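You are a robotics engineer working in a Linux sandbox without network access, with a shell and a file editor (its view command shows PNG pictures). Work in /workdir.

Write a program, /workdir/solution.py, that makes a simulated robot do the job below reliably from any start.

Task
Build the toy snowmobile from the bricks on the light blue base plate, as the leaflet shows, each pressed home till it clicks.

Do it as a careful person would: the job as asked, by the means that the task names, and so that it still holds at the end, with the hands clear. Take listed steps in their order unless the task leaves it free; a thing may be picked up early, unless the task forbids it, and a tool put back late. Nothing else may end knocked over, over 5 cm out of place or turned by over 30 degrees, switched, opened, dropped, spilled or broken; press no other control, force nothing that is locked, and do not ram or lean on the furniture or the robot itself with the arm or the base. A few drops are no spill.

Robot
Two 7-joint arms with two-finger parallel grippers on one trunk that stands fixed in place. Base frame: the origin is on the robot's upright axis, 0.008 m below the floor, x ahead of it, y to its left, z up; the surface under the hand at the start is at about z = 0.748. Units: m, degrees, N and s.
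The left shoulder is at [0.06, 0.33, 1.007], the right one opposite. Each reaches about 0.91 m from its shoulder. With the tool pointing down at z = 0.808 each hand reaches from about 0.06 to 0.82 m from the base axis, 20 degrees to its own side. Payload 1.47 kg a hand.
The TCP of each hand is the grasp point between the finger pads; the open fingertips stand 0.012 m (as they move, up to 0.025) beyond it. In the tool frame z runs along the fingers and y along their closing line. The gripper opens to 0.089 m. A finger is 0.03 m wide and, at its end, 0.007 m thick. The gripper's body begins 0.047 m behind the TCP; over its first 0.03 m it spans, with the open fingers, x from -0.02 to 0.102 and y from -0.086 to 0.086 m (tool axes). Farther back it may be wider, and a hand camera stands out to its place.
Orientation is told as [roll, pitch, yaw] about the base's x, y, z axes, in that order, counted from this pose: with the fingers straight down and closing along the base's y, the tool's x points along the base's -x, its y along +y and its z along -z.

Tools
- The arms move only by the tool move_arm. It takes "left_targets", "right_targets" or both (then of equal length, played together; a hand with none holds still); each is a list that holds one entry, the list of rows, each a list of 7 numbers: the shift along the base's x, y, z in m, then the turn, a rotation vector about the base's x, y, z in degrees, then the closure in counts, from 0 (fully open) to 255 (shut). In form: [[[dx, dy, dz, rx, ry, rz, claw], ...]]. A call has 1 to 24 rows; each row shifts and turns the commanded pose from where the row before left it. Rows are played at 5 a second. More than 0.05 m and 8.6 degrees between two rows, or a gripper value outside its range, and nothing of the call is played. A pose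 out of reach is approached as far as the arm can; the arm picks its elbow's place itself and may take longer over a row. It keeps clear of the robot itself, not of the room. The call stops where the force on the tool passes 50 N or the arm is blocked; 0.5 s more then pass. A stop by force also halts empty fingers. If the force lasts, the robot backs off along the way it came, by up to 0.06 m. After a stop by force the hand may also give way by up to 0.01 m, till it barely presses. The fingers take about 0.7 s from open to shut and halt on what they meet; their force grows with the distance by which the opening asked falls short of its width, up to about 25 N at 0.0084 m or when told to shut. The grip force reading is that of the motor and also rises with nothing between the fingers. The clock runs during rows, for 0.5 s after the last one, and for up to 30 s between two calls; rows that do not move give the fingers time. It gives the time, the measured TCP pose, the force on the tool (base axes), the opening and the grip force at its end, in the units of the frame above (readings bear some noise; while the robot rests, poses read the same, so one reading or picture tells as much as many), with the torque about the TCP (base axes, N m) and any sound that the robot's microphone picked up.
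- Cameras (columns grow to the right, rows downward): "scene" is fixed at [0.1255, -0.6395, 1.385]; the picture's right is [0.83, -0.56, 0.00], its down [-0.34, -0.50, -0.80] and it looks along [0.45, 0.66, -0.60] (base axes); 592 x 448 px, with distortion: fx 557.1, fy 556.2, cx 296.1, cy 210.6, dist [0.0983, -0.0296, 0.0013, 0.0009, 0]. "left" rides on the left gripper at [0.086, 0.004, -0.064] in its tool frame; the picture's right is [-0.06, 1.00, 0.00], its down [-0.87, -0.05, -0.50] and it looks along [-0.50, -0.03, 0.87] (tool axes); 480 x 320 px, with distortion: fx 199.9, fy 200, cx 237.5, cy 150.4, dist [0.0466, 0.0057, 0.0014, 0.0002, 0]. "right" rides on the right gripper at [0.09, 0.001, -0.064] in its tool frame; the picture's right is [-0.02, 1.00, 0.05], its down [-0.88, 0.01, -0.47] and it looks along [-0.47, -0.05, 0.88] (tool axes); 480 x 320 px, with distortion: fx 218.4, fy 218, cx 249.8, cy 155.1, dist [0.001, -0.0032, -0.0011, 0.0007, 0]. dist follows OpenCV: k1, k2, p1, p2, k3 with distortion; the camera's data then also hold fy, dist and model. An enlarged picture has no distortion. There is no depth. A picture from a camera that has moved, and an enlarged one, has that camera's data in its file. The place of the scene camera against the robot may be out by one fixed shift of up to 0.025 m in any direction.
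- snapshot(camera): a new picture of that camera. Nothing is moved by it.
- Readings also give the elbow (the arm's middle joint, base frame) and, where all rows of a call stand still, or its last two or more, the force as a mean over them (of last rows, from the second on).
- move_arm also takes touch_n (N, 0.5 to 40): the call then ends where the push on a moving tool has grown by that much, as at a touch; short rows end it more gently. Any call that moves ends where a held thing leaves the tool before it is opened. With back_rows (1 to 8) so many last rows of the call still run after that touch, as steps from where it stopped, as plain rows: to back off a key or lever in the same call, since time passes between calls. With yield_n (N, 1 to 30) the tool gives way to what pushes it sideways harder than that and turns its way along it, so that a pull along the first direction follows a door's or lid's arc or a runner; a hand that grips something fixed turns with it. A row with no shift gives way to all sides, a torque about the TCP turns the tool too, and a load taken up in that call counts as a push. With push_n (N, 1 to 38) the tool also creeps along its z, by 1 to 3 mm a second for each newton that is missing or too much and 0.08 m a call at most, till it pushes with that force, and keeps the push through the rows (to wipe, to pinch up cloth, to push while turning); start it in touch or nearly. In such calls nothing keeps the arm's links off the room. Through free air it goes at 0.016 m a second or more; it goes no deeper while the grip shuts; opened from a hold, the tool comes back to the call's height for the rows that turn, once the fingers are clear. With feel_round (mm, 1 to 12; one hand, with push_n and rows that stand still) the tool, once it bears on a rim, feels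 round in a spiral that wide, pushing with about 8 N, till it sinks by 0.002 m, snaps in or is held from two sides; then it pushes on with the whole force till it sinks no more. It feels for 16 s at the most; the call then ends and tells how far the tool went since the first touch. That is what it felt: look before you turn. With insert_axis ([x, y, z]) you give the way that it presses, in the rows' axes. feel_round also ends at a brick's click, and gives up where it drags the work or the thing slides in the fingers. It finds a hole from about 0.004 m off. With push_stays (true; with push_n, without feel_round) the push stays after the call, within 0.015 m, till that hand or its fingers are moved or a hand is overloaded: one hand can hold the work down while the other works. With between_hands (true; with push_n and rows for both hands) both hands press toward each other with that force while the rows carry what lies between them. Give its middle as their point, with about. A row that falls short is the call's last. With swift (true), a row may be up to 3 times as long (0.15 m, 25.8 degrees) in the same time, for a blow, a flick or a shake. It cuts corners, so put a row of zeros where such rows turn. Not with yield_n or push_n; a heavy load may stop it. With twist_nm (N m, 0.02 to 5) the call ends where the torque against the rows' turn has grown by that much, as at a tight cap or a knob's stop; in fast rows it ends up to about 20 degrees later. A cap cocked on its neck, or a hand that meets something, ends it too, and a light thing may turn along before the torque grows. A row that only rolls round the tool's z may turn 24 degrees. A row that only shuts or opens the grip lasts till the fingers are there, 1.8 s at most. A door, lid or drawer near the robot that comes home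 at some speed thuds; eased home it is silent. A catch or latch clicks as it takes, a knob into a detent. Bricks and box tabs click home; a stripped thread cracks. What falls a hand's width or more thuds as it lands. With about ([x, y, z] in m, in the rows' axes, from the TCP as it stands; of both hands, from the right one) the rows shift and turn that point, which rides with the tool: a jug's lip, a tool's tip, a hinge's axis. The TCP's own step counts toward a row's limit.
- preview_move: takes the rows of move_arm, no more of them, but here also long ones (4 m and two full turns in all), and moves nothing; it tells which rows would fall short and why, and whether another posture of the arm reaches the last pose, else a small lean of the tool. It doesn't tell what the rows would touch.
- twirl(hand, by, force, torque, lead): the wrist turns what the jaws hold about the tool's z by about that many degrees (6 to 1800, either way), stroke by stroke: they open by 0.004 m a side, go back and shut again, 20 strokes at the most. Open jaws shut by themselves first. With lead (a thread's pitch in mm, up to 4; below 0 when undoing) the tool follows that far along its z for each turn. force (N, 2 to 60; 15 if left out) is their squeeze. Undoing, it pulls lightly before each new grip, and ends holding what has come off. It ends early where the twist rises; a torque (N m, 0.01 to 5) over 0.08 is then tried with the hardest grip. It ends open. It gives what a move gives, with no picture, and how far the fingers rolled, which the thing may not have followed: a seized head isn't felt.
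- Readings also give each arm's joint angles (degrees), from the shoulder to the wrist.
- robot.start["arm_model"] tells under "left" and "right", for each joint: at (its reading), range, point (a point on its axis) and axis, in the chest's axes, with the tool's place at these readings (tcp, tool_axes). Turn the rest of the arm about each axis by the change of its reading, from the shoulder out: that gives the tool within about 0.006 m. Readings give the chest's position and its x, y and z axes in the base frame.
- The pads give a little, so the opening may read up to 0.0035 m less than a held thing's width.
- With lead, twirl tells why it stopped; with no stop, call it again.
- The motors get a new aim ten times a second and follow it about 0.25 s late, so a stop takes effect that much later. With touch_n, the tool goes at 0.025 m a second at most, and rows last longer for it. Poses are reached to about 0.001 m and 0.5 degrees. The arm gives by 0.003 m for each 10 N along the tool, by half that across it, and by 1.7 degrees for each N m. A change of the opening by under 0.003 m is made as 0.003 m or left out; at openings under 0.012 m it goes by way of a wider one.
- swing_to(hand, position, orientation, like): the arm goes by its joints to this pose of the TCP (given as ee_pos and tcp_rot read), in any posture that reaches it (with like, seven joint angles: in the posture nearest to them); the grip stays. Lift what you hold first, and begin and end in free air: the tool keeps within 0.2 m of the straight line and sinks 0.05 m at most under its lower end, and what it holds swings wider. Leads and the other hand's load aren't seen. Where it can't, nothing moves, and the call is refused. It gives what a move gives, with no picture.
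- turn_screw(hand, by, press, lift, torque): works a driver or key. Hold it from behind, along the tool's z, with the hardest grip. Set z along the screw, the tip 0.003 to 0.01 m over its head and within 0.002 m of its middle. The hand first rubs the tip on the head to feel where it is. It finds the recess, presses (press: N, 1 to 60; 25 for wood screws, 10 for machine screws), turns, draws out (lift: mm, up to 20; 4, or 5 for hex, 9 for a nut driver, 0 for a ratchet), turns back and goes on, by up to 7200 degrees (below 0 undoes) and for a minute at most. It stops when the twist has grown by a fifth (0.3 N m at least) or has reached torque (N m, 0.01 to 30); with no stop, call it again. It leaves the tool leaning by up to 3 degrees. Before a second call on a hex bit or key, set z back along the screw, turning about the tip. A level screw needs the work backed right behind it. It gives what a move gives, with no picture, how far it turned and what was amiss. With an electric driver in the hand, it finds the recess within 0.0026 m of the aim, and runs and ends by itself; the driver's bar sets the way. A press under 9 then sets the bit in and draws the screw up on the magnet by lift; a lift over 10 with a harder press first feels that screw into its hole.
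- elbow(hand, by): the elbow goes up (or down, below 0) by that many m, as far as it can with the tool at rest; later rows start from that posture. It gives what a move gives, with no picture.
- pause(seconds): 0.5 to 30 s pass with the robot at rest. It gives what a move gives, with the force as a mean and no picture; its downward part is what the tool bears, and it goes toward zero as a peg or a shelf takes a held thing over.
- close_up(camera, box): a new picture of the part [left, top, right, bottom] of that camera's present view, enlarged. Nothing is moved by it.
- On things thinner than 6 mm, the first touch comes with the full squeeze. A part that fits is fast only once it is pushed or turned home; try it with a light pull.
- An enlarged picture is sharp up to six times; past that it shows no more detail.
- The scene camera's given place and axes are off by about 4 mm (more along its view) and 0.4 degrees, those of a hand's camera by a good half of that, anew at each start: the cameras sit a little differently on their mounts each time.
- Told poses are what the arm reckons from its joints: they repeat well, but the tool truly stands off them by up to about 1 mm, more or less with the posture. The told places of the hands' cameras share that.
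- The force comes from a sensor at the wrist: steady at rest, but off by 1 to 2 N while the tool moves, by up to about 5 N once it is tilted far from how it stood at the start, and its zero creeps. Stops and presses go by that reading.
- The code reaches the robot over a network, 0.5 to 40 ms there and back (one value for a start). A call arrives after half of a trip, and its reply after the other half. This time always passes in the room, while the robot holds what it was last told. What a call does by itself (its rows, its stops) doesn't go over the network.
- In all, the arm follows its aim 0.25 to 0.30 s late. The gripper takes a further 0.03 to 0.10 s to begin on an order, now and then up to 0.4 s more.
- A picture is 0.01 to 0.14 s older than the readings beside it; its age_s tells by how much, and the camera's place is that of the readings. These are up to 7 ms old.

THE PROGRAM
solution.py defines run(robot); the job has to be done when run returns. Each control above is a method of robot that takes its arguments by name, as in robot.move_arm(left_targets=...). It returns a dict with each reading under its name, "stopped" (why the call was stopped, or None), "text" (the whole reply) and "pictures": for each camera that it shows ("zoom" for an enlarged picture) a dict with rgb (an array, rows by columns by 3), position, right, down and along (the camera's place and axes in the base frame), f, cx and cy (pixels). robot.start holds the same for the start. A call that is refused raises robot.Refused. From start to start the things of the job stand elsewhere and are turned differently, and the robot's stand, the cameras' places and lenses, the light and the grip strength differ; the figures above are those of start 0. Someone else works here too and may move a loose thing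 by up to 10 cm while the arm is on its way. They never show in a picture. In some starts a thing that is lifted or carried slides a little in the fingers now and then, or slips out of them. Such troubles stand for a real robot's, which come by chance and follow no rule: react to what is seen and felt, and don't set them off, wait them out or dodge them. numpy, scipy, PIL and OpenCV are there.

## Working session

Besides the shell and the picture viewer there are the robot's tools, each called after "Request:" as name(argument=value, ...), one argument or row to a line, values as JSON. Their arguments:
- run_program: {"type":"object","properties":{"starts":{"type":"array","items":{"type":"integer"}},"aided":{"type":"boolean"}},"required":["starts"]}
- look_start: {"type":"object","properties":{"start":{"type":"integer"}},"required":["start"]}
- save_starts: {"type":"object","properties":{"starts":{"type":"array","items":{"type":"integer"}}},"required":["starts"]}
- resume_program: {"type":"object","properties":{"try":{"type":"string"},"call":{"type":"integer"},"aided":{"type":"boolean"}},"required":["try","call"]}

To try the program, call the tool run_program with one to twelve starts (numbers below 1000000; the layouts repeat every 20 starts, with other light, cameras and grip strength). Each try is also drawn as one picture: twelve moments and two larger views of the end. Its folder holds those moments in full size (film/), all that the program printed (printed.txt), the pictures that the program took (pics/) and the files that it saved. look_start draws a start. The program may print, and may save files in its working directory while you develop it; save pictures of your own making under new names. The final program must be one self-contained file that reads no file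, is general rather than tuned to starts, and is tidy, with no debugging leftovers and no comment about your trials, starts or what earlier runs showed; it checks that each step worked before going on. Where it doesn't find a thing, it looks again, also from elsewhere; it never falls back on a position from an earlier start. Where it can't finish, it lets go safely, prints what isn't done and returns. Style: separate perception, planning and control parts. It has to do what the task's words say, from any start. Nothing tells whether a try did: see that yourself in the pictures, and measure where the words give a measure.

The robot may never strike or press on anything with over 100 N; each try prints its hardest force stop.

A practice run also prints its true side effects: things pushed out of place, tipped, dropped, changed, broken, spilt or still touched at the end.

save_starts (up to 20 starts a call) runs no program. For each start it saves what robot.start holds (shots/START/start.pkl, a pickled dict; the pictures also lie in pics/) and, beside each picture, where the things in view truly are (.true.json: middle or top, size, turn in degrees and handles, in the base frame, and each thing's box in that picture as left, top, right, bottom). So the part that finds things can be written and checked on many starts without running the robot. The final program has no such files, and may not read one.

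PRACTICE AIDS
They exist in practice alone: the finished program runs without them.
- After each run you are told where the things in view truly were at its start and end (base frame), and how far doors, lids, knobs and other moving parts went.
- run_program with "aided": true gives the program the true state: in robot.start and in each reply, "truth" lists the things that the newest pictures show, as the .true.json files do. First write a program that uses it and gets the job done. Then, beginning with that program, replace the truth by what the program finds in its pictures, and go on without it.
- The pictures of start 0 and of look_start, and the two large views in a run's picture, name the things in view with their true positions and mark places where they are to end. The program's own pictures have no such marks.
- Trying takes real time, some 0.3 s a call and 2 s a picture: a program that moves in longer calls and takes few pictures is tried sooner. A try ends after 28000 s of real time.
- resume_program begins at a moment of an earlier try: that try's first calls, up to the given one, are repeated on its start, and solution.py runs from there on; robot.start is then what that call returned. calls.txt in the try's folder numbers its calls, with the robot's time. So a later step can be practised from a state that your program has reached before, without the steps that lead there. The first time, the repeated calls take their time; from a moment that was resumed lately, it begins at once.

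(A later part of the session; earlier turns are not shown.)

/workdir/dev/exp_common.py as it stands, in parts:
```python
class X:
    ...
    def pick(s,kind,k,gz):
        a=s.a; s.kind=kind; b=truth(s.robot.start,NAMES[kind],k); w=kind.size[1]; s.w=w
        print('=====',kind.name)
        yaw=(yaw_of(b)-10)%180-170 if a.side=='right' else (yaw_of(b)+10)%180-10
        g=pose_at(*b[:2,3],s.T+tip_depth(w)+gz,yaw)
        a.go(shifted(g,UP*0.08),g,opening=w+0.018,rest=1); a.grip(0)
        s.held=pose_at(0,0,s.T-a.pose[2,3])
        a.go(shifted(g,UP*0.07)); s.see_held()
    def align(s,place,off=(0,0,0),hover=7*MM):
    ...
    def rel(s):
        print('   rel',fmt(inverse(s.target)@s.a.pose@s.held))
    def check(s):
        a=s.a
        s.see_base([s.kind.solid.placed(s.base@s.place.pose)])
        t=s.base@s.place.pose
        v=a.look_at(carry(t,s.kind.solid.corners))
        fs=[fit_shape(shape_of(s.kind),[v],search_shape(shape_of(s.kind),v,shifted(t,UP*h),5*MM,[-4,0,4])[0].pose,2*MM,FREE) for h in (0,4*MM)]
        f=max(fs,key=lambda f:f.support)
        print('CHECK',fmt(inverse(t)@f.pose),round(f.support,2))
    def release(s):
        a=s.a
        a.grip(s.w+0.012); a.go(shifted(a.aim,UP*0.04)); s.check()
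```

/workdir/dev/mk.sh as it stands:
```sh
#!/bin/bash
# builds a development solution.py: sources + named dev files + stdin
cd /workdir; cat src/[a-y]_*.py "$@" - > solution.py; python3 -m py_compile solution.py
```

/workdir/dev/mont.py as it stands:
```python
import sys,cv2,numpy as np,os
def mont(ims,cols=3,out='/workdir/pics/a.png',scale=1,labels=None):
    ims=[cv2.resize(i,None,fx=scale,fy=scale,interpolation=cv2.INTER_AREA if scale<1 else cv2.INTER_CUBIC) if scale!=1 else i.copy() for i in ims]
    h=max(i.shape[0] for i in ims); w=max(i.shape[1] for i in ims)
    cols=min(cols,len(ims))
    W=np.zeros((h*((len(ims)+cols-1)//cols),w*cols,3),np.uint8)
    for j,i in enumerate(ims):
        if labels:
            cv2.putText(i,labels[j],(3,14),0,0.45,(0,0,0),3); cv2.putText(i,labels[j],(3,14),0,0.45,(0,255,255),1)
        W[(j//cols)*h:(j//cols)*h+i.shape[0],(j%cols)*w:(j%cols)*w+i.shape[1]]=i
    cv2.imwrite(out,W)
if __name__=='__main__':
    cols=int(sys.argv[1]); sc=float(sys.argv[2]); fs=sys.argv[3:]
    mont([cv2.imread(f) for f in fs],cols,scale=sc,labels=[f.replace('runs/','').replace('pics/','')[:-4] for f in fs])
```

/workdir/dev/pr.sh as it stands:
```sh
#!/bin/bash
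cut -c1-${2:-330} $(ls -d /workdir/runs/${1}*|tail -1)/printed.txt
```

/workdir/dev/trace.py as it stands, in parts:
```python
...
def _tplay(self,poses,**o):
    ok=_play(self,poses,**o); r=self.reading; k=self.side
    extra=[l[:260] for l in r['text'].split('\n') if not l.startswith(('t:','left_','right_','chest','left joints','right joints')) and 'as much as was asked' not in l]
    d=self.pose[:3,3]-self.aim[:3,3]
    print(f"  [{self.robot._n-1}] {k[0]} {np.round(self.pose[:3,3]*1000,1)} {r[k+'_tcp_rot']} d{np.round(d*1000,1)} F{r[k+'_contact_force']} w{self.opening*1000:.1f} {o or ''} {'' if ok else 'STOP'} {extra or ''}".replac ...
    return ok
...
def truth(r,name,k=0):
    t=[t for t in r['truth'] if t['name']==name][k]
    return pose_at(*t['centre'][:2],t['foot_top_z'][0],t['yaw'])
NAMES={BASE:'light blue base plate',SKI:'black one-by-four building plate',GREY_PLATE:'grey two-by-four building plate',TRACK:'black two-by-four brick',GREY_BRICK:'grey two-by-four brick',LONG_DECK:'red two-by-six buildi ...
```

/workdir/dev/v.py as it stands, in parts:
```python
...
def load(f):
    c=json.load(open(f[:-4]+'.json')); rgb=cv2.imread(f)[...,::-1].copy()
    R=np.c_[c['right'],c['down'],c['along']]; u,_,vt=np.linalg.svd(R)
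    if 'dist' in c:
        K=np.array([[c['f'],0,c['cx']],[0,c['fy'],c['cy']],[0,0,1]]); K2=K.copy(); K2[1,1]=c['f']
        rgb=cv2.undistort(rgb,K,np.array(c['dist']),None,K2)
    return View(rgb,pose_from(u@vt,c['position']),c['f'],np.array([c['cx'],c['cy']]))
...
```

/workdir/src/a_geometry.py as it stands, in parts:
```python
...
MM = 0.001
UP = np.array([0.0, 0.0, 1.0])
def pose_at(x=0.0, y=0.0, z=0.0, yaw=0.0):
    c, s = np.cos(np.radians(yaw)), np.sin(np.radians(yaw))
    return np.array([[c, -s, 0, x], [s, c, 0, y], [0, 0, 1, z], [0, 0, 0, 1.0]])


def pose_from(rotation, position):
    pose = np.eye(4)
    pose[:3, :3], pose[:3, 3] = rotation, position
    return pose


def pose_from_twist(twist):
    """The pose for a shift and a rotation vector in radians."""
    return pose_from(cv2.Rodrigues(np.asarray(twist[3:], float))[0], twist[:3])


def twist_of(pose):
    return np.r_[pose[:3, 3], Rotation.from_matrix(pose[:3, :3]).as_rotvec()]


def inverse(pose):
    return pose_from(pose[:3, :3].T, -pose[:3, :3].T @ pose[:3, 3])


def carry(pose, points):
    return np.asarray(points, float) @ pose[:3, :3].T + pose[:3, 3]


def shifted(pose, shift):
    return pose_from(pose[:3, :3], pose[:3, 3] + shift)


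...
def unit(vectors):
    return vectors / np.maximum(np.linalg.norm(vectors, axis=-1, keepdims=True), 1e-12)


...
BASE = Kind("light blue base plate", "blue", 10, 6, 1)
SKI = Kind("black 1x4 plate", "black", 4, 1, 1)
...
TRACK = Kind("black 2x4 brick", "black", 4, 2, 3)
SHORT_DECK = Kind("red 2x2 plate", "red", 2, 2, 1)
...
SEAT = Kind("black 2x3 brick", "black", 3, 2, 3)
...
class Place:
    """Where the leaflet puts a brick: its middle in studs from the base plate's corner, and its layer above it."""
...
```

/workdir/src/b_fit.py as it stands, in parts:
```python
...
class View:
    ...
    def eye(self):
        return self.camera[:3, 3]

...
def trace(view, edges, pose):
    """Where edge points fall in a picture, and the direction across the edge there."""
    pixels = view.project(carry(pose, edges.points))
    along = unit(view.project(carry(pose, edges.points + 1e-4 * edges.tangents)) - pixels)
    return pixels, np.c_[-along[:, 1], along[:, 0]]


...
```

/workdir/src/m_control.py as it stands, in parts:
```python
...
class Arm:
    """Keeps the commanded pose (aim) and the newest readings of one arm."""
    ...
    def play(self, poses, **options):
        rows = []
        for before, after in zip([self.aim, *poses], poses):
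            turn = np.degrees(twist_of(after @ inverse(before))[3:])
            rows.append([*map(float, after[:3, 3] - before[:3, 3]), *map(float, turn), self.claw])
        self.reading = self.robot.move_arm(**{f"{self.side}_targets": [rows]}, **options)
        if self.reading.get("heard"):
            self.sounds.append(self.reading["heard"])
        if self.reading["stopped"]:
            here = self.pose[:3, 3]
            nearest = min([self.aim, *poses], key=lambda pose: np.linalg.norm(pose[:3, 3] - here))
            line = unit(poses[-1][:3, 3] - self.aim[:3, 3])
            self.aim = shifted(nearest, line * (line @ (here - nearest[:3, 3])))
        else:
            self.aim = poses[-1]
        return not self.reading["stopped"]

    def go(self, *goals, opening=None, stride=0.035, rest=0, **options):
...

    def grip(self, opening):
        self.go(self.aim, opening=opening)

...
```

```bash
cd /workdir && dev/pr.sh 006 600
```

```text
===== black 2x4 brick
  [1] r [ 587.1 -257.3  778.2] [0.1,-0.2,-95.9] d[ 0.1  0.7 -0.3] F[-0.1,-0.2,0.0] w49.9   
  [2] r [ 587.4 -257.6  778.4] [0.1,-0.2,-95.9] d[ 0.4  0.4 -0.1] F[0.2,0.1,0.0] w31.6   
  [3] r [ 587.4 -257.9  849.1] [0.1,-0.2,-96.0] d[0.4 0.1 0.6] F[0.1,-0.2,0.0] w31.6   
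held [  2.05   2.83 -32.17] [-0.11  0.31 -0.11] 0.79
  [5] r [543.9 -85.4 867. ] [0.1,-0.3,-15.7] d[ 0.2  0.  -0.2] F[0.0,0.0,0.0] w0.0  STOP ['stopped in row 11 (right hand): the held thing left the tool; the commanded pose is now the measured one']
held [  0.73   4.17 -31.01] [ 1.84 -3.75  1.59] 0.19
base [511.42 -58.94 746.47] [ -0.    -0.04 172.6 ] 0.92
  [8] r [543.7 -66.2 790.1] [-2.1,3.5,-10.7] d[-0.2  0.1 -0.9] F[0.4,-0.1,0.0] w0.0   
   rel [-0.05  0.05  6.12] [-0.16 -0.22 -1.58]
  [9] r [544.  -66.1 783. ] [-2.1,3.5,-10.7] d[0.1 0.2 0. ] F[0.3,0.0,0.3] w0.0 {'touch_n': 2} STOP 
   rel [ 0.24  0.18 -0.98] [-0.16 -0.22 -1.58]
  [10] r [550.4 -62.5 782.4] [-1.4,2.1,-10.3] d[ 6.5  3.8 -0.6] F[-3.1,-1.4,30.2] w0.0 {'push_n': 30}  
   rel [ 6.88  4.91 -1.55] [ 0.49 -1.64 -1.22]
  [11] r [550.4 -62.5 782.4] [-1.4,2.1,-10.3] d[ 6.5  3.8 -0.6] F[-3.0,-1.3,30.3] w0.0   
   rel [ 6.88  4.91 -1.55] [ 0.49 -1.64 -1.22]
  [12] r [550.4 -62.9 782.3] [-1.3,2.0,-10.3] d[ 6.5  3.4 -0.7] F[0.1,0.2,-0.1] w43.7   
  [13] r [542.1 -66.9 800.8] [-2.1,3.9,-10.3] d[ -1.8  -0.6 -22.2] F[-0.1,0.0,-0.3] w43.7   
base [517.28 -60.51 745.68] [  0.    -0.02 177.53] 0.32
CHECK [-5.04  5.48 -2.28] [1.42 0.17 3.64] 0.33
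===== black 2x3 brick
  [16] r [ 417.8 -309.   770.8] [-0.1,0.1,-19.4] d[-0.8  1.7 -7.2] F[0.6,-0.2,0.8] w49.6  STOP ['stops so far: 1,the hardest at 50 N','stopped in row 12 (right hand): the force on the tool passed its limit at 50 N (the readings are from after the stop); the commanded pose is now the measured one']
  [17] r [ 419.  -308.6  772.6] [-0.3,0.0,-19.4] d[ 0.4  2.1 -5.4] F[0.3,-0.3,3.3] w31.6   ['stops so far: 1,the hardest at 50 N']
  [18] r [ 418.8 -306.2  840.7] [-0.5,0.2,-19.3] d[-1.2  1.8 -7.8] F[0.0,0.0,-0.3] w31.6   ['stops so far: 1,the hardest at 50 N']
held [  3.56   2.92 -26.56] [0.18 0.17 0.08] 0.76
  [20] r [553.4 -62.6 815.6] [-0.4,-0.2,-4.0] d[-0.1  2.3 -7.2] F[0.1,0.2,-0.1] w31.6   ['stops so far: 1,the hardest at 50 N']
held [  3.7    2.87 -26.7 ] [-0.01  0.08 -0.13] 0.73
base [517.47 -57.72 746.32] [   0.     -0.01 -178.97] 0.65
  [23] r [553.9 -58.1 797.6] [-0.4,0.0,-0.2] d[ 0.1  1.9 -8. ] F[0.0,0.1,-0.2] w31.6   ['stops so far: 1,the hardest at 50 N']
   rel [ 0.17  1.58 -1.03] [-0.4   0.07 -1.36]
  [24] r [553.9 -58.2 790.5] [-0.5,0.0,-0.2] d[ 0.1  1.8 -7.1] F[0.2,0.1,-0.1] w31.6 {'touch_n': 2}  ['stops so far: 1,the hardest at 50 N']
   rel [ 0.17  1.43 -8.14] [-0.5   0.06 -1.36]
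  [25] r [554.6 -59.7 783.1] [0.3,-0.4,-1.5] d[  0.8   0.3 -14.5] F[2.3,-0.3,7.2] w31.6 {'push_n': 30,'feel_round': 2}  ['the right tool went since the first touch: [-0.0008,-0.0026,-0.0001]','stops so far: 1,the hardest at 50 N']
   rel [  1.11   0.2  -15.47] [ 0.3  -0.33 -2.66]
  [26] r [554.6 -59.7 783.1] [0.3,-0.4,-1.5] d[  0.8   0.3 -14.5] F[2.2,-0.5,7.4] w31.6   ['stops so far: 1,the hardest at 50 N']
   rel [  1.11   0.2  -15.47] [ 0.3  -0.33 -2.66]
  [27] r [554.5 -60.  783. ] [0.3,-0.4,-1.5] d[  0.7  -0.  -14.6] F[0.0,0.2,-0.1] w43.7   ['stops so far: 1,the hardest at 50 N']
  [28] r [549.6 -59.1 817. ] [-0.1,-0.1,-0.5] d[ -4.2   0.9 -20.6] F[0.0,0.0,-0.3] w43.7   ['stops so far: 1,the hardest at 50 N']
base [515.95 -56.18 746.42] [  0.01  -0.02 175.01] 0.63
CHECK [ 4.76 -2.14 -3.87] [ 2.36 -5.27  2.6 ] 0.32
===== black 1x4 plate
  [31] r [ 525.6 -243.2  772.4] [-0.2,0.1,-72.6] d[-3.4  0.9 -1.4] F[-0.4,-1.3,2.5] w33.5  STOP ['stops so far: 2,the hardest at 50 N','stopped in row 14 (right hand): the force on the tool passed its limit at 50 N (the readings are from after the stop); the commanded pose is now the measured one']
  [32] r [ 526.  -242.2  772.9] [-0.1,0.0,-72.5] d[-3.   1.9 -0.9] F[0.7,0.8,2.7] w15.5   ['stops so far: 2,the hardest at 50 N']
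  [33] r [ 524.9 -242.6  842.3] [-0.3,0.1,-72.6] d[-4.1  1.4 -1.6] F[0.3,0.1,0.1] w15.5   ['stops so far: 2,the hardest at 50 N']
held [  6.24   3.18 -27.67] [ 1.52 -0.88 -0.11] 0.79
  [35] r [460.8 -28.4 804.1] [-1.7,0.9,-6.4] d[-3.4  1.6 -1.6] F[-0.3,0.0,0.1] w15.5   ['stops so far: 2,the hardest at 50 N']
held [  5.82   3.12 -27.35] [ 1.35 -0.68  0.21] 0.72
base [516.35 -56.43 746.18] [ -0.     0.02 175.04] 0.54
  [38] r [461.4 -28.9 784.5] [-1.7,1.0,-6.4] d[-3.5  1.4 -2.5] F[0.0,0.1,0.0] w15.5   ['stops so far: 2,the hardest at 50 N']
   rel [-3.72  0.85  4.41] [-0.35  0.35 -1.21]
  [39] r [461.7 -28.7 784. ] [-1.7,1.0,-6.4] d[-3.2  1.6  0. ] F[0.1,0.0,0.0] w15.5 {'touch_n': 2} STOP ['stops so far: 2,the hardest at 50 N']
   rel [-3.44  1.08  3.91] [-0.35  0.35 -1.21]
  [40] r [461.7 -28.7 784. ] [-1.7,1.0,-6.4] d[-3.2  1.6  0. ] F[0.1,-0.1,0.0] w27.9   ['stops so far: 2,the hardest at 50 N']
  [41] r [460.7 -29.  823.5] [-1.7,1.0,-6.4] d[-4.2  1.3 -0.5] F[-0.2,0.1,-0.2] w27.9   ['stops so far: 2,the hardest at 50 N']
base [515.23 -52.87 746.21] [ -0.01   0.03 172.98] 0.57
CHECK [ 3.47 -0.24  2.77] [ 1.39  1.01 -0.57] 0.84
  [44] r [461.1 -28.6 823.8] [-1.7,1.0,-6.4] d[-3.8  1.7 -0.2] F[-0.1,-0.1,0.0] w3.7   ['stops so far: 2,the hardest at 50 N']
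  [45] r [467.7 -20.8 795.5] [-0.5,0.3,-8.6] d[-2.8  2.4  0.9] F[0.0,0.0,-0.3] w4.0   ['stops so far: 2,the hardest at 50 N']
  [46] r [467.3 -21.7 793.5] [-0.5,0.3,-8.6] d[-3.2  1.5  0. ] F[0.1,-0.1,0.2] w3.7 {'touch_n': 2} STOP ['stops so far: 2,the hardest at 50 N']
  [47] r [470.6 -18.8 793.2] [0.1,-0.1,-8.6] d[ 0.1  4.4 -0.3] F[-7.8,-5.5,31.1] w4.3 {'push_n': 30}  ['stops so far: 2,the hardest at 50 N']
  [48] r [470.6 -18.8 793.2] [0.1,-0.1,-8.6] d[ 0.1  4.4 -0.3] F[-7.8,-5.6,31.4] w4.3   ['stops so far: 2,the hardest at 50 N']
  [49] r [467.1 -21.2 815.4] [-0.1,0.3,-8.6] d[ -3.4   2.  -18.1] F[0.3,0.2,0.1] w4.0   ['stops so far: 2,the hardest at 50 N']
  [50] r [467.1 -21.1 815.5] [-0.1,0.3,-8.6] d[ -3.4   2.1 -18. ] F[0.0,-0.1,-0.1] w40.0   ['stops so far: 2,the hardest at 50 N']
base [519.06 -50.19 746.13] [ -0.01   0.03 172.91] 0.57
CHECK [3.69 0.08 2.83] [ 0.93  0.93 -0.95] 0.81
===== red 2x2 plate
  [53] r [ 412.1 -242.6  769.7] [-0.4,0.1,-126.8] d[-0.9  0.4 -7.2] F[-5.9,-4.3,25.8] w52.4   ['stops so far: 2,the hardest at 50 N']
  [54] r [ 414.3 -242.8  772.4] [0.1,0.1,-126.6] d[ 1.3  0.2 -4.5] F[-4.5,-5.3,30.7] w31.6   ['stops so far: 2,the hardest at 50 N']
  [55] r [ 410.1 -242.3  828.6] [-0.3,0.3,-126.6] d[ -2.9   0.7 -18.3] F[0.0,0.1,0.1] w31.6   ['stops so far: 2,the hardest at 50 N']
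held [  4.39   3.01 -26.91] [ 0.52 -0.42  0.12] 0.76
  [57] r [462.9 -61.5 786.4] [-0.7,0.6,-8.9] d[ -2.    0.9 -18.1] F[0.1,0.1,-0.1] w31.6   ['stops so far: 2,the hardest at 50 N']
held [  4.1    3.   -26.79] [0.18 0.07 0.18] 0.75
base [519.05 -50.11 746.35] [ -0.03   0.04 172.78] 0.51
  [60] r [468.1 -58.5 782.8] [0.3,-0.4,-8.9] d[ 3.2  3.8 -3.7] F[-0.1,0.2,20.5] w31.6   ['stops so far: 2,the hardest at 50 N']
   rel [2.9  4.28 3.34] [ 0.46 -0.29 -1.5 ]
  [61] r [468.  -58.4 782.7] [0.3,-0.4,-8.9] d[3.1 3.9 0. ] F[-0.4,-0.1,0.6] w31.6 {'touch_n': 2} STOP ['stops so far: 2,the hardest at 50 N']
   rel [2.78 4.37 3.24] [ 0.46 -0.29 -1.5 ]
  [62] r [472.2 -55.4 782.1] [1.1,-0.9,-8.8] d[ 7.3  6.9 -0.6] F[-6.1,-4.3,29.3] w31.6 {'push_n': 30}  ['stops so far: 2,the hardest at 50 N']
   rel [6.81 8.25 2.72] [ 1.25 -0.8  -1.4 ]
  [63] r [472.2 -55.4 782.1] [1.1,-0.9,-8.8] d[ 7.3  6.9 -0.6] F[-6.2,-4.2,29.3] w31.6   ['stops so far: 2,the hardest at 50 N']
   rel [6.81 8.25 2.72] [ 1.25 -0.8  -1.4 ]
  [64] r [472.3 -55.4 782. ] [1.1,-1.0,-8.8] d[ 7.4  6.9 -0.7] F[0.0,0.2,-0.1] w44.0   ['stops so far: 2,the hardest at 50 N']
  [65] r [468.3 -58.6 804.8] [0.2,-0.6,-8.8] d[  3.4   3.7 -17.9] F[0.2,0.3,-0.1] w44.0   ['stops so far: 2,the hardest at 50 N']
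base [527.36 -56.44 746.34] [ -0.02   0.07 171.61] 0.4
CHECK [2.49 2.3  3.14] [ 0.34  0.7  -1.05] 0.34
                                                                                                                                                                                                                                                                                                                                                                                                                                                                                                                                                                                                                        
```

View /workdir/runs/006_start0/film.png

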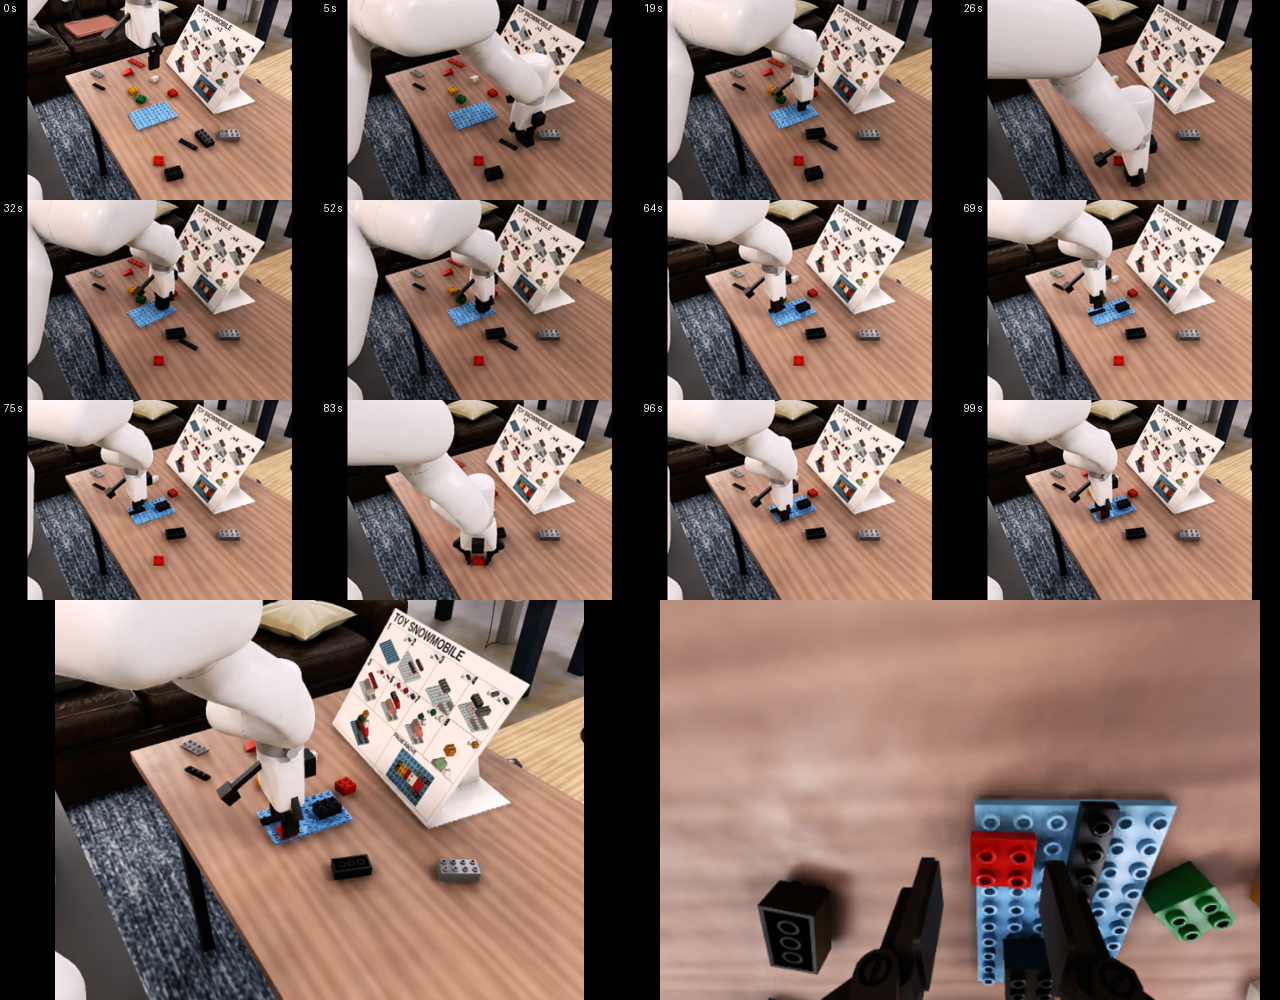

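```bash
cd /workdir && ls runs/006_start0 runs/006_start0/film; head -12 runs/006_start0/calls.txt
```

```text
runs/006_start0:
calls.txt
film
film.png
pics
printed.txt
solution.py

runs/006_start0/film:
00_0s.png
01_5s.png
02_19s.png
03_26s.png
04_32s.png
05_52s.png
06_64s.png
07_69s.png
08_75s.png
09_83s.png
10_96s.png
11_99s.png
1 4.0 s move_arm
2 5.5 s move_arm
3 6.6 s move_arm
4 6.6 s close_up
5 9.3 s move_arm
6 9.3 s close_up
7 9.3 s close_up
8 13.4 s move_arm
9 16.1 s move_arm
10 18.6 s move_arm
11 19.8 s move_arm
12 21.5 s move_arm
```

```bash
cd /workdir && dev/mk.sh dev/trace.py <<'EOF'
import pickle
def run(robot):
    T=truth(robot.start,NAMES[BASE])[2,3]; data=[]
    for side,spots in (('right',[(0.45,-0.17,-30),(0.6,-0.16,-90),(0.72,-0.21,-60),(0.38,0.0,-10),(0.59,0.06,-20),(0.35,-0.3,-90)]),('left',[(0.5,0.2,30),(0.38,0.1,100),(0.57,0.33,90),(0.72,0.23,60)])):
        a=Arm(robot,side); home=a.aim
        for x,y,yaw in spots:
            g=pose_at(x,y,T+0.0245,yaw)
            a.go(shifted(g,UP*0.06),shifted(g,UP*0.002),opening=0.02,rest=1)
            for d in ((0,0,-4),(0,0,-9),(0,0,-14),(-3,0,-14),(-3,2*a.sense,-14),(-5,0,-14)):
                a.go(shifted(g,np.array(d)*MM),stride=0.002,rest=3)
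                data.append((side,a.aim,a.pose,{k:v for k,v in a.reading.items() if k!='truth'}))
            a.go(g,shifted(g,UP*0.06))
        a.go(pose_at(0.4,0.3*a.sense,1.0,20*a.sense))
    pickle.dump((robot.start['arm_model'],data),open('give.pkl','wb'))
    print('\n'*3)
EOF
```

```text
(no output)
```

Request:
run_program(
  starts=[20],
  aided=true,
)

```text
start 20: the program ran to its end; ended at 163 s after 83 calls; force stops 1, the hardest at 50 N; side effects: none; picture: runs/007_start20/film.png
truly, at the start (base frame, m): light blue base plate middle [0.51, -0.061, 0.753], turned 173.0 degrees; black one-by-four building plate middle [0.419, 0.22, 0.753], turned 109.0 degrees; black one-by-four building plate middle [0.529, -0.244, 0.753], turned 109.0 degrees; grey two-by-four building plate middle [0.454, 0.316, 0.753], turned 106.0 degrees; black two-by-four brick middle [0.587, -0.258, 0.759], turned 84.0 degrees; grey two-by-four brick middle [0.663, -0.294, 0.759], turned -34.0 degrees; red two-by-six building plate middle [0.652, 0.303, 0.753], turned 104.0 degrees; red two-by-two building plate middle [0.413, -0.243, 0.753], turned 55.0 degrees; black two-by-three brick middle [0.42, -0.308, 0.759], turned 162.0 degrees; red two-by-two brick middle [0.647, -0.002, 0.759], turned 92.0 degrees; red two-by-three sloped brick middle [0.572, 0.243, 0.759], turned 163.0 degrees; white two-by-two sloped brick middle [0.644, 0.135, 0.759], turned 100.0 degrees; green two-by-two brick middle [0.519, 0.037, 0.759], turned 118.0 degrees; yellow two-by-two brick middle [0.52, 0.104, 0.759], turned -88.0 degrees; leaflet middle [0.834, 0.003, 0.88], turned -101.0 degrees
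truly, at the end (base frame, m): light blue base plate middle [0.51, -0.061, 0.753], turned 173.0 degrees; black one-by-four building plate middle [0.419, 0.22, 0.753], turned 109.0 degrees; black one-by-four building plate middle [0.529, -0.244, 0.753], turned 109.0 degrees; grey two-by-four building plate middle [0.454, 0.316, 0.753], turned 106.0 degrees; black two-by-four brick middle [0.587, -0.258, 0.759], turned 84.0 degrees; grey two-by-four brick middle [0.663, -0.294, 0.759], turned -34.0 degrees; red two-by-six building plate middle [0.652, 0.303, 0.753], turned 104.0 degrees; red two-by-two building plate middle [0.413, -0.243, 0.753], turned 55.0 degrees; black two-by-three brick middle [0.42, -0.308, 0.759], turned 162.0 degrees; red two-by-two brick middle [0.647, -0.002, 0.759], turned 92.0 degrees; red two-by-three sloped brick middle [0.572, 0.243, 0.759], turned 163.0 degrees; white two-by-two sloped brick middle [0.644, 0.135, 0.759], turned 100.0 degrees; green two-by-two brick middle [0.519, 0.037, 0.759], turned 118.0 degrees; yellow two-by-two brick middle [0.52, 0.104, 0.759], turned -88.0 degrees; white peg tub middle [0.403, -0.578, 0.766], turned -117.0 degrees; yellow peg middle [0.507, -0.62, 0.756], turned -106.0 degrees
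9 -0.8 13.8] F[0.2,6.6,27.8] w17.2   ['stops so far: 1,the hardest at 50 N']
  [66] l [380.7  99.6 830.5] [-0.3,0.1,99.9] d[ 0.8 -0.4 -0.1] F[-0.2,-0.5,-0.3] w19.6  STOP ['stops so far: 1,the hardest at 50 N','stopped in row 3 (left hand): the held thing left the tool; the commanded pose is now the measured one']
  [67] l [570.8 330.3 773.7] [-0.2,0.1,89.7] d[ 0.8  0.3 -0.8] F[-0.2,-1.0,-0.2] w19.6   ['stops so far: 1,the hardest at 50 N']
  [68] l [571.2 330.2 772.3] [-0.3,0.0,89.7] d[1.2 0.2 3.8] F[-1.9,-0.4,7.1] w20.0   ['stops so far: 1,the hardest at 50 N']
  [69] l [571.7 330.2 772.2] [-0.1,0.0,89.7] d[1.7 0.2 8.7] F[-5.8,-0.5,16.5] w20.5   ['stops so far: 1,the hardest at 50 N']
  [70] l [575.  330.1 772.3] [-0.4,0.0,89.8] d[ 5.   0.1 13.8] F[-4.8,-0.4,23.4] w20.5   ['stops so far: 1,the hardest at 50 N']
  [71] l [573. 330. 772.] [-0.9,0.0,89.8] d[ 6.   0.  13.5] F[-2.4,0.0,21.9] w20.9   ['stops so far: 1,the hardest at 50 N']
  [72] l [573.  330.1 772. ] [-0.9,0.1,89.8] d[ 6.  -1.9 13.5] F[-2.6,-2.6,22.0] w20.5   ['stops so far: 1,the hardest at 50 N']
  [73] l [569.9 330.1 771.9] [-0.9,0.1,89.8] d[ 4.9  0.1 13.4] F[-3.8,-0.3,22.9] w14.7   ['stops so far: 1,the hardest at 50 N']
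  [74] l [570.2 329.9 831.8] [-0.4,0.1,89.7] d[ 0.2 -0.1 -0.7] F[-0.4,-0.5,-0.5] w20.0   ['stops so far: 1,the hardest at 50 N']
  [75] l [720.2 229.4 773.2] [-0.1,0.2,60.0] d[ 0.2 -0.6 -1.3] F[-0.4,-0.5,-0.4] w20.0   ['stops so far: 1,the hardest at 50 N']
  [76] l [720.8 229.2 771.9] [-0.1,0.1,60.0] d[ 0.8 -0.8  3.4] F[-3.5,-0.4,5.8] w20.9   ['stops so far: 1,the hardest at 50 N']
  [77] l [723.4 228.6 772. ] [-0.4,0.0,60.0] d[ 3.4 -1.4  8.5] F[-2.4,-1.1,10.4] w20.0   ['stops so far: 1,the hardest at 50 N']
  [78] l [724.4 228.  772.2] [-0.4,-0.1,60.0] d[ 4.4 -2.  13.7] F[-4.2,-0.6,17.0] w20.5   ['stops so far: 1,the hardest at 50 N']
  [79] l [722.8 229.  771.8] [-0.9,-0.1,60.0] d[ 5.8 -1.  13.3] F[-1.0,-0.4,16.0] w20.9   ['stops so far: 1,the hardest at 50 N']
  [80] l [722.1 229.3 771.5] [-1.1,0.0,60.0] d[ 5.1 -2.7 13. ] F[-2.5,-1.6,16.4] w20.9   ['stops so far: 1,the hardest at 50 N']
  [81] l [720.6 230.2 771.5] [-1.0,-0.1,60.0] d[ 5.6  0.2 13. ] F[0.0,0.5,15.2] w19.1   ['stops so far: 1,the hardest at 50 N']
  [82] l [720.8 229.8 832. ] [-0.2,0.1,60.0] d[ 0.8 -0.2 -0.5] F[-0.5,-0.6,-0.7] w19.6   ['stops so far: 1,the hardest at 50 N']
  [83] l [400.3 299.8 998.7] [-0.4,0.2,19.9] d[ 0.3 -0.2 -1.3] F[-0.3,-0.8,0.1] w19.6   ['stops so far: 1,the hardest at 50 N']
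```

```bash
cd /workdir && grep STOP runs/007_start20/printed.txt | cut -c1-300; cat > dev/give.py <<'EOF'
from v import *
import pickle
am,data=pickle.load(open('runs/007_start20/give.pkl','rb'))
def jac(m,q):
    T=np.eye(4); ax=[];pt=[]
    for a,p,q0,q1 in zip(m['axis'],m['point'],m['at'],q):
        ax.append(T[:3,:3]@a); pt.append(carry(T,p))
        R=Rotation.from_rotvec(np.array(a)*np.radians(q1-q0)).as_matrix()
        T=T@pose_from(R,np.array(p)-R@p)
    tcp=carry(T,m['tcp'])
    return np.array([np.r_[np.cross(a,tcp-p),a] for a,p in zip(ax,pt)]).T
A=[];B=[];Fs=[]
for side,aim,pose,r in data:
    if r['stopped']: continue
    J=jac(am[side],r[side+'_joint angles']); W=np.r_[r[side+'_contact_force'],r[side+'_moment']]
    d=np.r_[pose[:3,3]-aim[:3,3],twist_of(pose@inverse(aim))[3:]]
    M=np.c_[J*(J.T@W), np.r_[W[:2],0,0,0,0],np.r_[0,0,W[2],0,0,0],np.r_[0,0,0,W[3:]]]
    s=np.r_[[1000]*3,[57.3*2]*3]
    A.append(M*s[:,None]);B.append(d*s);Fs.append(W)
from scipy.optimize import nnls
for cols in (list(range(10)),list(range(7))):
    x,_=nnls(np.vstack(A)[:,cols],np.concatenate(B))
    res=np.array([a[:,cols]@x-b for a,b in zip(A,B)])
    print(x*1000,res.std(axis=0))
for a,b,f in list(zip(A,B,Fs))[3::6]: print(np.round(f,1),np.round(b,1),np.round(a[:,cols]@x-b,1))
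EOF
python3 dev/give.py
```

```text
  [17] r [ 716.6 -209.2  831.2] [0.0,0.3,-61.5] d[-1.2 -0.1 -2.4] F[0.4,0.0,0.0] w19.6  STOP ['stops so far: 1,the hardest at 50 N','stopped in row 6 (right hand): the force on the tool passed its limit at 50 N (the readings are from after the stop); the commanded pose is now the measured one']
  [33] r [379.4   0.8 826.7] [0.0,0.4,-11.2] d[-0.2  0.8  0. ] F[0.0,0.2,-0.9] w20.5  STOP ['stops so far: 1,the hardest at 50 N','stopped in row 3 (right hand): the held thing left the tool; the commanded pose is now the measured one']
  [49] r [ 349.6 -298.9  825.6] [0.1,0.3,-91.0] d[ 0.1  1.1 -0. ] F[-0.2,0.2,-0.1] w19.6  STOP ['stops so far: 1,the hardest at 50 N','stopped in row 3 (right hand): the held thing left the tool; the commanded pose is now the measured one']
  [66] l [380.7  99.6 830.5] [-0.3,0.1,99.9] d[ 0.8 -0.4 -0.1] F[-0.2,-0.5,-0.3] w19.6  STOP ['stops so far: 1,the hardest at 50 N','stopped in row 3 (left hand): the held thing left the tool; the commanded pose is now the measured one']
[ 1.1743  0.5999  1.7088  1.3621  0.      2.4228 88.482   0.0803  0.2762 20.9815] [0.6917 0.6312 1.5538 0.4455 0.3962 1.2755]
[  0.8382   1.9736   2.3087   0.1693   4.873    3.6444 103.0531] [0.9245 0.6297 3.4177 0.7321 0.662  1.3075]
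[-5.2 -1.1 27.3 -0.1  0.4 -0. ] [ 5.3  2.5 13.9  0.9 -0.8  0.2] [-0.4  0.2 -5.1  0.  -1.6 -0.4]
[-1.2 -1.9 20.7 -0.2  0.2  0. ] [ 6.4  0.5 14.   0.  -1.8  0. ] [ 0.5 -0.6 -0.9  0.8 -1.1  0.3]
[-2.5 -0.5 22.1 -0.   0.4  0. ] [ 4.6  2.2 14.1  0.3 -1.  -3. ] [ 2.9 -0.9  5.1  0.3 -2.6  3.1]
[-4.6 -3.  34.2 -0.4  0.3 -0.1] [ 4.2  6.5 14.1  0.2 -0.  -2.4] [ 0.4 -0.6 -1.4  1.9 -2.8  2. ]
[-1.7 -1.9 18.  -0.4  0.1  0. ] [ 4.8  3.8 14.   0.9 -0.4 -2.6] [-0.2 -0.2  0.8  0.5 -2.   3. ]
[-4.5 -2.  35.7 -0.3  0.3  0. ] [ 5.7  1.1 14.1  0.2 -0.8 -2.2] [ 0.2 -0.7 -8.1  0.1 -1.9  2.4]
[-4.9  0.  25.6  0.1  0.3  0. ] [ 4.6 -2.8 13.5 -0.6 -0.6 -0. ] [ 0.5 -0.  -3.8 -0.5 -1.8  0.1]
[-3.3  8.4 30.   0.4  0.2 -0.1] [ 5.6 -0.7 13.8 -0.1 -0.4  0.2] [-0.3 -0.2 -6.1 -1.2 -1.4 -1.4]
[-2.4  0.  21.9  0.1  0.2  0. ] [ 6.   0.  13.5 -0.  -1.8 -0.4] [-0.2  0.6 -3.  -0.4 -0.9  0.8]
[-1.  -0.4 16.   0.   0.1  0. ] [ 5.8 -1.  13.3 -0.7 -1.7 -0. ] [ 0.1 -0.   1.1  0.2 -1.1  0.1]
```

```bash
cd /workdir && cat >> dev/give.py <<'EOF'
print('----')
A=[];B=[];Fs=[];Js=[]
for i,(side,aim,pose,r) in enumerate(data):
    if 12<=i<18: continue
    J=jac(am[side],r[side+'_joint angles']); W=np.r_[r[side+'_contact_force'],r[side+'_moment']]
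    d=np.r_[pose[:3,3]-aim[:3,3],twist_of(pose@inverse(aim))[3:]]
    if 18<=i<36: d[3:]-=np.radians([0,0.3,-1.3])
    M=np.c_[J*(J.T@W), np.r_[W[:2]*.15e-3,W[2]*.3e-3,W[3:]*.0297]]
    s=np.r_[[1000]*3,[57.3*2]*3]
    A.append(M*s[:,None]);B.append(d*s);Fs.append(W);Js.append((J,pose[:3,3]-[0.06,0.33 if side=='left' else -0.33,1.007]))
x,_=nnls(np.vstack(A),np.concatenate(B)); print(x*1000,np.array([a@x-b for a,b in zip(A,B)]).std(axis=0))
G=np.zeros((8,2)); G[:7,0]=1/np.array([1500,1500,1000,1000,1000,800,800]); G[7,1]=1
y,_=nnls(np.vstack(A)@G,np.concatenate(B)); print(y,np.array([a@G@y-b for a,b in zip(A,B)]).std(axis=0))
for J,p in Js[::6]:
  for xx in (x,G@y):
    c=(J*(J.T@[0,0,1,0,0,0]))@xx[:7]; c[2]+=xx[7]*.3e-3
    u=unit(p[:2]); t=np.array([-u[1],u[0]])
    print(np.round([np.linalg.norm(p[:2]),c[:2]@u*1e3,c[:2]@t*1e3,c[2]*1e3,np.degrees(c[3:5]@u),np.degrees(c[3:5]@t),np.degrees(c[5])],3))
EOF
python3 dev/give.py | sed -n '/----/,$p'
```

```text
----
[  0.5559   0.9327   2.0278   1.2201   0.4855   1.8224   0.     788.2865] [0.4996 0.5609 1.288  0.4629 0.3033 0.2834]
[1.3149 0.8037] [0.5709 0.5552 1.274  0.4755 0.3074 0.2634]
[ 0.422  0.318 -0.     0.53  -0.    -0.052  0.   ]
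[ 0.422  0.324 -0.001  0.532 -0.    -0.052  0.   ]
[ 0.567  0.356 -0.017  0.705  0.001 -0.063 -0.002]
[ 0.567  0.36  -0.003  0.703  0.001 -0.063 -0.   ]
[ 0.462  0.321  0.005  0.557 -0.005 -0.053  0.003]
[ 0.462  0.327 -0.011  0.558 -0.005 -0.052  0.001]
[ 0.66   0.36   0.042  0.844  0.002 -0.07   0.001]
[ 0.66   0.361  0.006  0.834 -0.    -0.069 -0.002]
[ 0.292  0.279  0.001  0.422  0.    -0.043  0.   ]
[ 0.292  0.286  0.     0.428  0.    -0.043 -0.   ]
[ 0.46   0.327  0.001  0.565 -0.003 -0.054  0.002]
[ 0.46   0.333 -0.007  0.566 -0.003 -0.054  0.001]
[ 0.395  0.31  -0.002  0.503 -0.001 -0.05   0.   ]
[ 0.395  0.316 -0.002  0.506 -0.001 -0.05   0.   ]
[ 0.511  0.338  0.022  0.62  -0.003 -0.058  0.003]
[ 0.511  0.343 -0.001  0.618 -0.004 -0.057  0.001]
[ 0.668  0.363  0.025  0.862  0.002 -0.072  0.   ]
[ 0.668  0.364  0.003  0.854  0.    -0.071 -0.001]
```

```bash
cd /workdir && python3 - <<'EOF'
s=open('src/m_control.py').read()
s=s.replace('''        if self.reading["stopped"]:
            here''','''        if "now the measured one" in (self.reading["stopped"] or ""):
            self.aim = self.pose
        elif self.reading["stopped"]:
            here''')
s=s.replace('''    def grip(self, opening):''','''    def give(self):
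        """The shift and turn by which the hand yields to one newton from below, in its present posture."""
        model, link, joints = self.robot.start["arm_model"][self.side], np.eye(4), []
        for axis, point, start, now in zip(model["axis"], model["point"], model["at"], self.reading[f"{self.side}_joint angles"]):
            joints.append((link[:3, :3] @ axis, carry(link, point)))
            turn = pose_from_twist(np.r_[point, np.radians(now - start) * np.array(axis)])
            link = link @ turn @ pose_at(*-np.array(point))
        tool = carry(link, model["tcp"])
        jacobian = np.array([np.r_[np.cross(axis, tool - point), axis] for axis, point in joints]).T
        return jacobian @ (jacobian[2] / JOINT_STIFFNESS) + np.r_[UP * WRIST_GIVE, 0, 0, 0]

    def grip(self, opening):''')
s+='''
JOINT_STIFFNESS = np.array([1140, 1140, 760, 760, 760, 610, 610])
WRIST_GIVE = 0.24 * MM
'''
open('src/m_control.py','w').write(s)
s=open('dev/exp_common.py').read()
s+='''
    def press(s,forces=(5,10,15,20,25,30,35,40)):
        a=s.a; start=a.aim; g=a.give(); a.sounds=[]
        for F in forces:
            goal=pose_from(pose_from_twist(-F*g)[:3,:3]@start[:3,:3],start[:3,3]-F*g[:3])
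            a.go(goal,stride=0.002)
            if a.sounds: break
        s.start=start
        return bool(a.sounds)
    def relax(s):
        a=s.a; a.go(pose_from(s.start[:3,:3],a.pose[:3,3]),stride=0.005)
'''
open('dev/exp_common.py','w').write(s)
s=open('dev/trace.py').read()
s=s.replace("'right joints'))","'right joints','stops so far'))")
s+='''
import builtins as _b
_log=open('log.txt','w')
def print(*a): _b.print(*a,file=_log,flush=True)
'''
open('dev/trace.py','w').write(s)
EOF
cat > dev/pr.sh <<'EOF'
#!/bin/bash
cut -c1-${2:-330} $(ls -d /workdir/runs/${1}*|tail -1)/log.txt
EOF
dev/mk.sh dev/trace.py dev/exp_common.py <<'EOF'
def run(robot):
    x=X(robot); a=x.a
    for kind,k,gz,place,offs in ((TRACK,0,6,Place(0,TRACK,3,3,0),[(0,0,6),(0,0,4),(0,0,2.5),(0,0,0)]),(SEAT,0,6,Place(0,SEAT,2.5,3,3),[(0,3,0),(0,2.2,0),(0,1.5,0),(0,1,0),(0,0,0)]),(SHORT_DECK,0,4.4,Place(0,SHORT_DECK,8,4,0),[(0,0,0)])):
        x.pick(kind,k,gz*MM)
        for off in offs:
            print('--- off',off)
            x.align(place,off)
            if a.opening<0.01: return
            ok=x.press(); x.rel(); x.relax(); x.rel()
            if ok: break
        x.release()
    x.pick(SKI,1,1*MM)
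    x.align(Place(0,SKI,8,1.5,0))
    x.release()
    a.grip(0.004)
    t=x.base@x.place.pose@pose_at(yaw=180)
    a.go(shifted(t,UP*(0.024+0.018)))
    a.go(shifted(t,UP*(0.024+0.008)),stride=0.001,touch_n=2)
    x.press(); x.relax()
    a.go(shifted(a.aim,UP*0.04)); a.grip(0.04); x.check()
EOF
```

```text
(no output)
```

Request:
run_program(
  starts=[20],
  aided=true,
)

```text
start 20: the program ran to its end; ended at 202 s after 193 calls; force stops 0; side effects: none; picture: runs/008_start20/film.png
truly, at the start (base frame, m): light blue base plate middle [0.51, -0.061, 0.753], turned 173.0 degrees; black one-by-four building plate middle [0.419, 0.22, 0.753], turned 109.0 degrees; black one-by-four building plate middle [0.529, -0.244, 0.753], turned 109.0 degrees; grey two-by-four building plate middle [0.454, 0.316, 0.753], turned 106.0 degrees; black two-by-four brick middle [0.587, -0.258, 0.759], turned 84.0 degrees; grey two-by-four brick middle [0.663, -0.294, 0.759], turned -34.0 degrees; red two-by-six building plate middle [0.652, 0.303, 0.753], turned 104.0 degrees; red two-by-two building plate middle [0.413, -0.243, 0.753], turned 55.0 degrees; black two-by-three brick middle [0.42, -0.308, 0.759], turned 162.0 degrees; red two-by-two brick middle [0.647, -0.002, 0.759], turned 92.0 degrees; red two-by-three sloped brick middle [0.572, 0.243, 0.759], turned 163.0 degrees; white two-by-two sloped brick middle [0.644, 0.135, 0.759], turned 100.0 degrees; green two-by-two brick middle [0.519, 0.037, 0.759], turned 118.0 degrees; yellow two-by-two brick middle [0.52, 0.104, 0.759], turned -88.0 degrees; leaflet middle [0.834, 0.003, 0.88], turned -101.0 degrees
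truly, at the end (base frame, m): light blue base plate middle [0.509, -0.051, 0.753], turned 172.0 degrees; black one-by-four building plate middle [0.419, 0.22, 0.753], turned 109.0 degrees; black one-by-four building plate middle [0.465, -0.01, 0.763], turned 174.0 degrees; grey two-by-four building plate middle [0.454, 0.316, 0.753], turned 106.0 degrees; black two-by-four brick middle [0.537, -0.055, 0.77], turned 173.0 degrees; grey two-by-four brick middle [0.663, -0.294, 0.759], turned -34.0 degrees; red two-by-six building plate middle [0.652, 0.303, 0.753], turned 104.0 degrees; red two-by-two building plate middle [0.46, -0.056, 0.763], turned 176.0 degrees; black two-by-three brick middle [0.55, -0.05, 0.793], turned 173.0 degrees; red two-by-two brick middle [0.647, -0.002, 0.759], turned 92.0 degrees; red two-by-three sloped brick middle [0.572, 0.243, 0.759], turned 163.0 degrees; white two-by-two sloped brick middle [0.644, 0.135, 0.759], turned 100.0 degrees; green two-by-two brick middle [0.519, 0.037, 0.759], turned 118.0 degrees; yellow two-by-two brick middle [0.52, 0.104, 0.759], turned -88.0 degrees; leaflet middle [0.834, 0.003, 0.88], turned -101.0 degrees
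```

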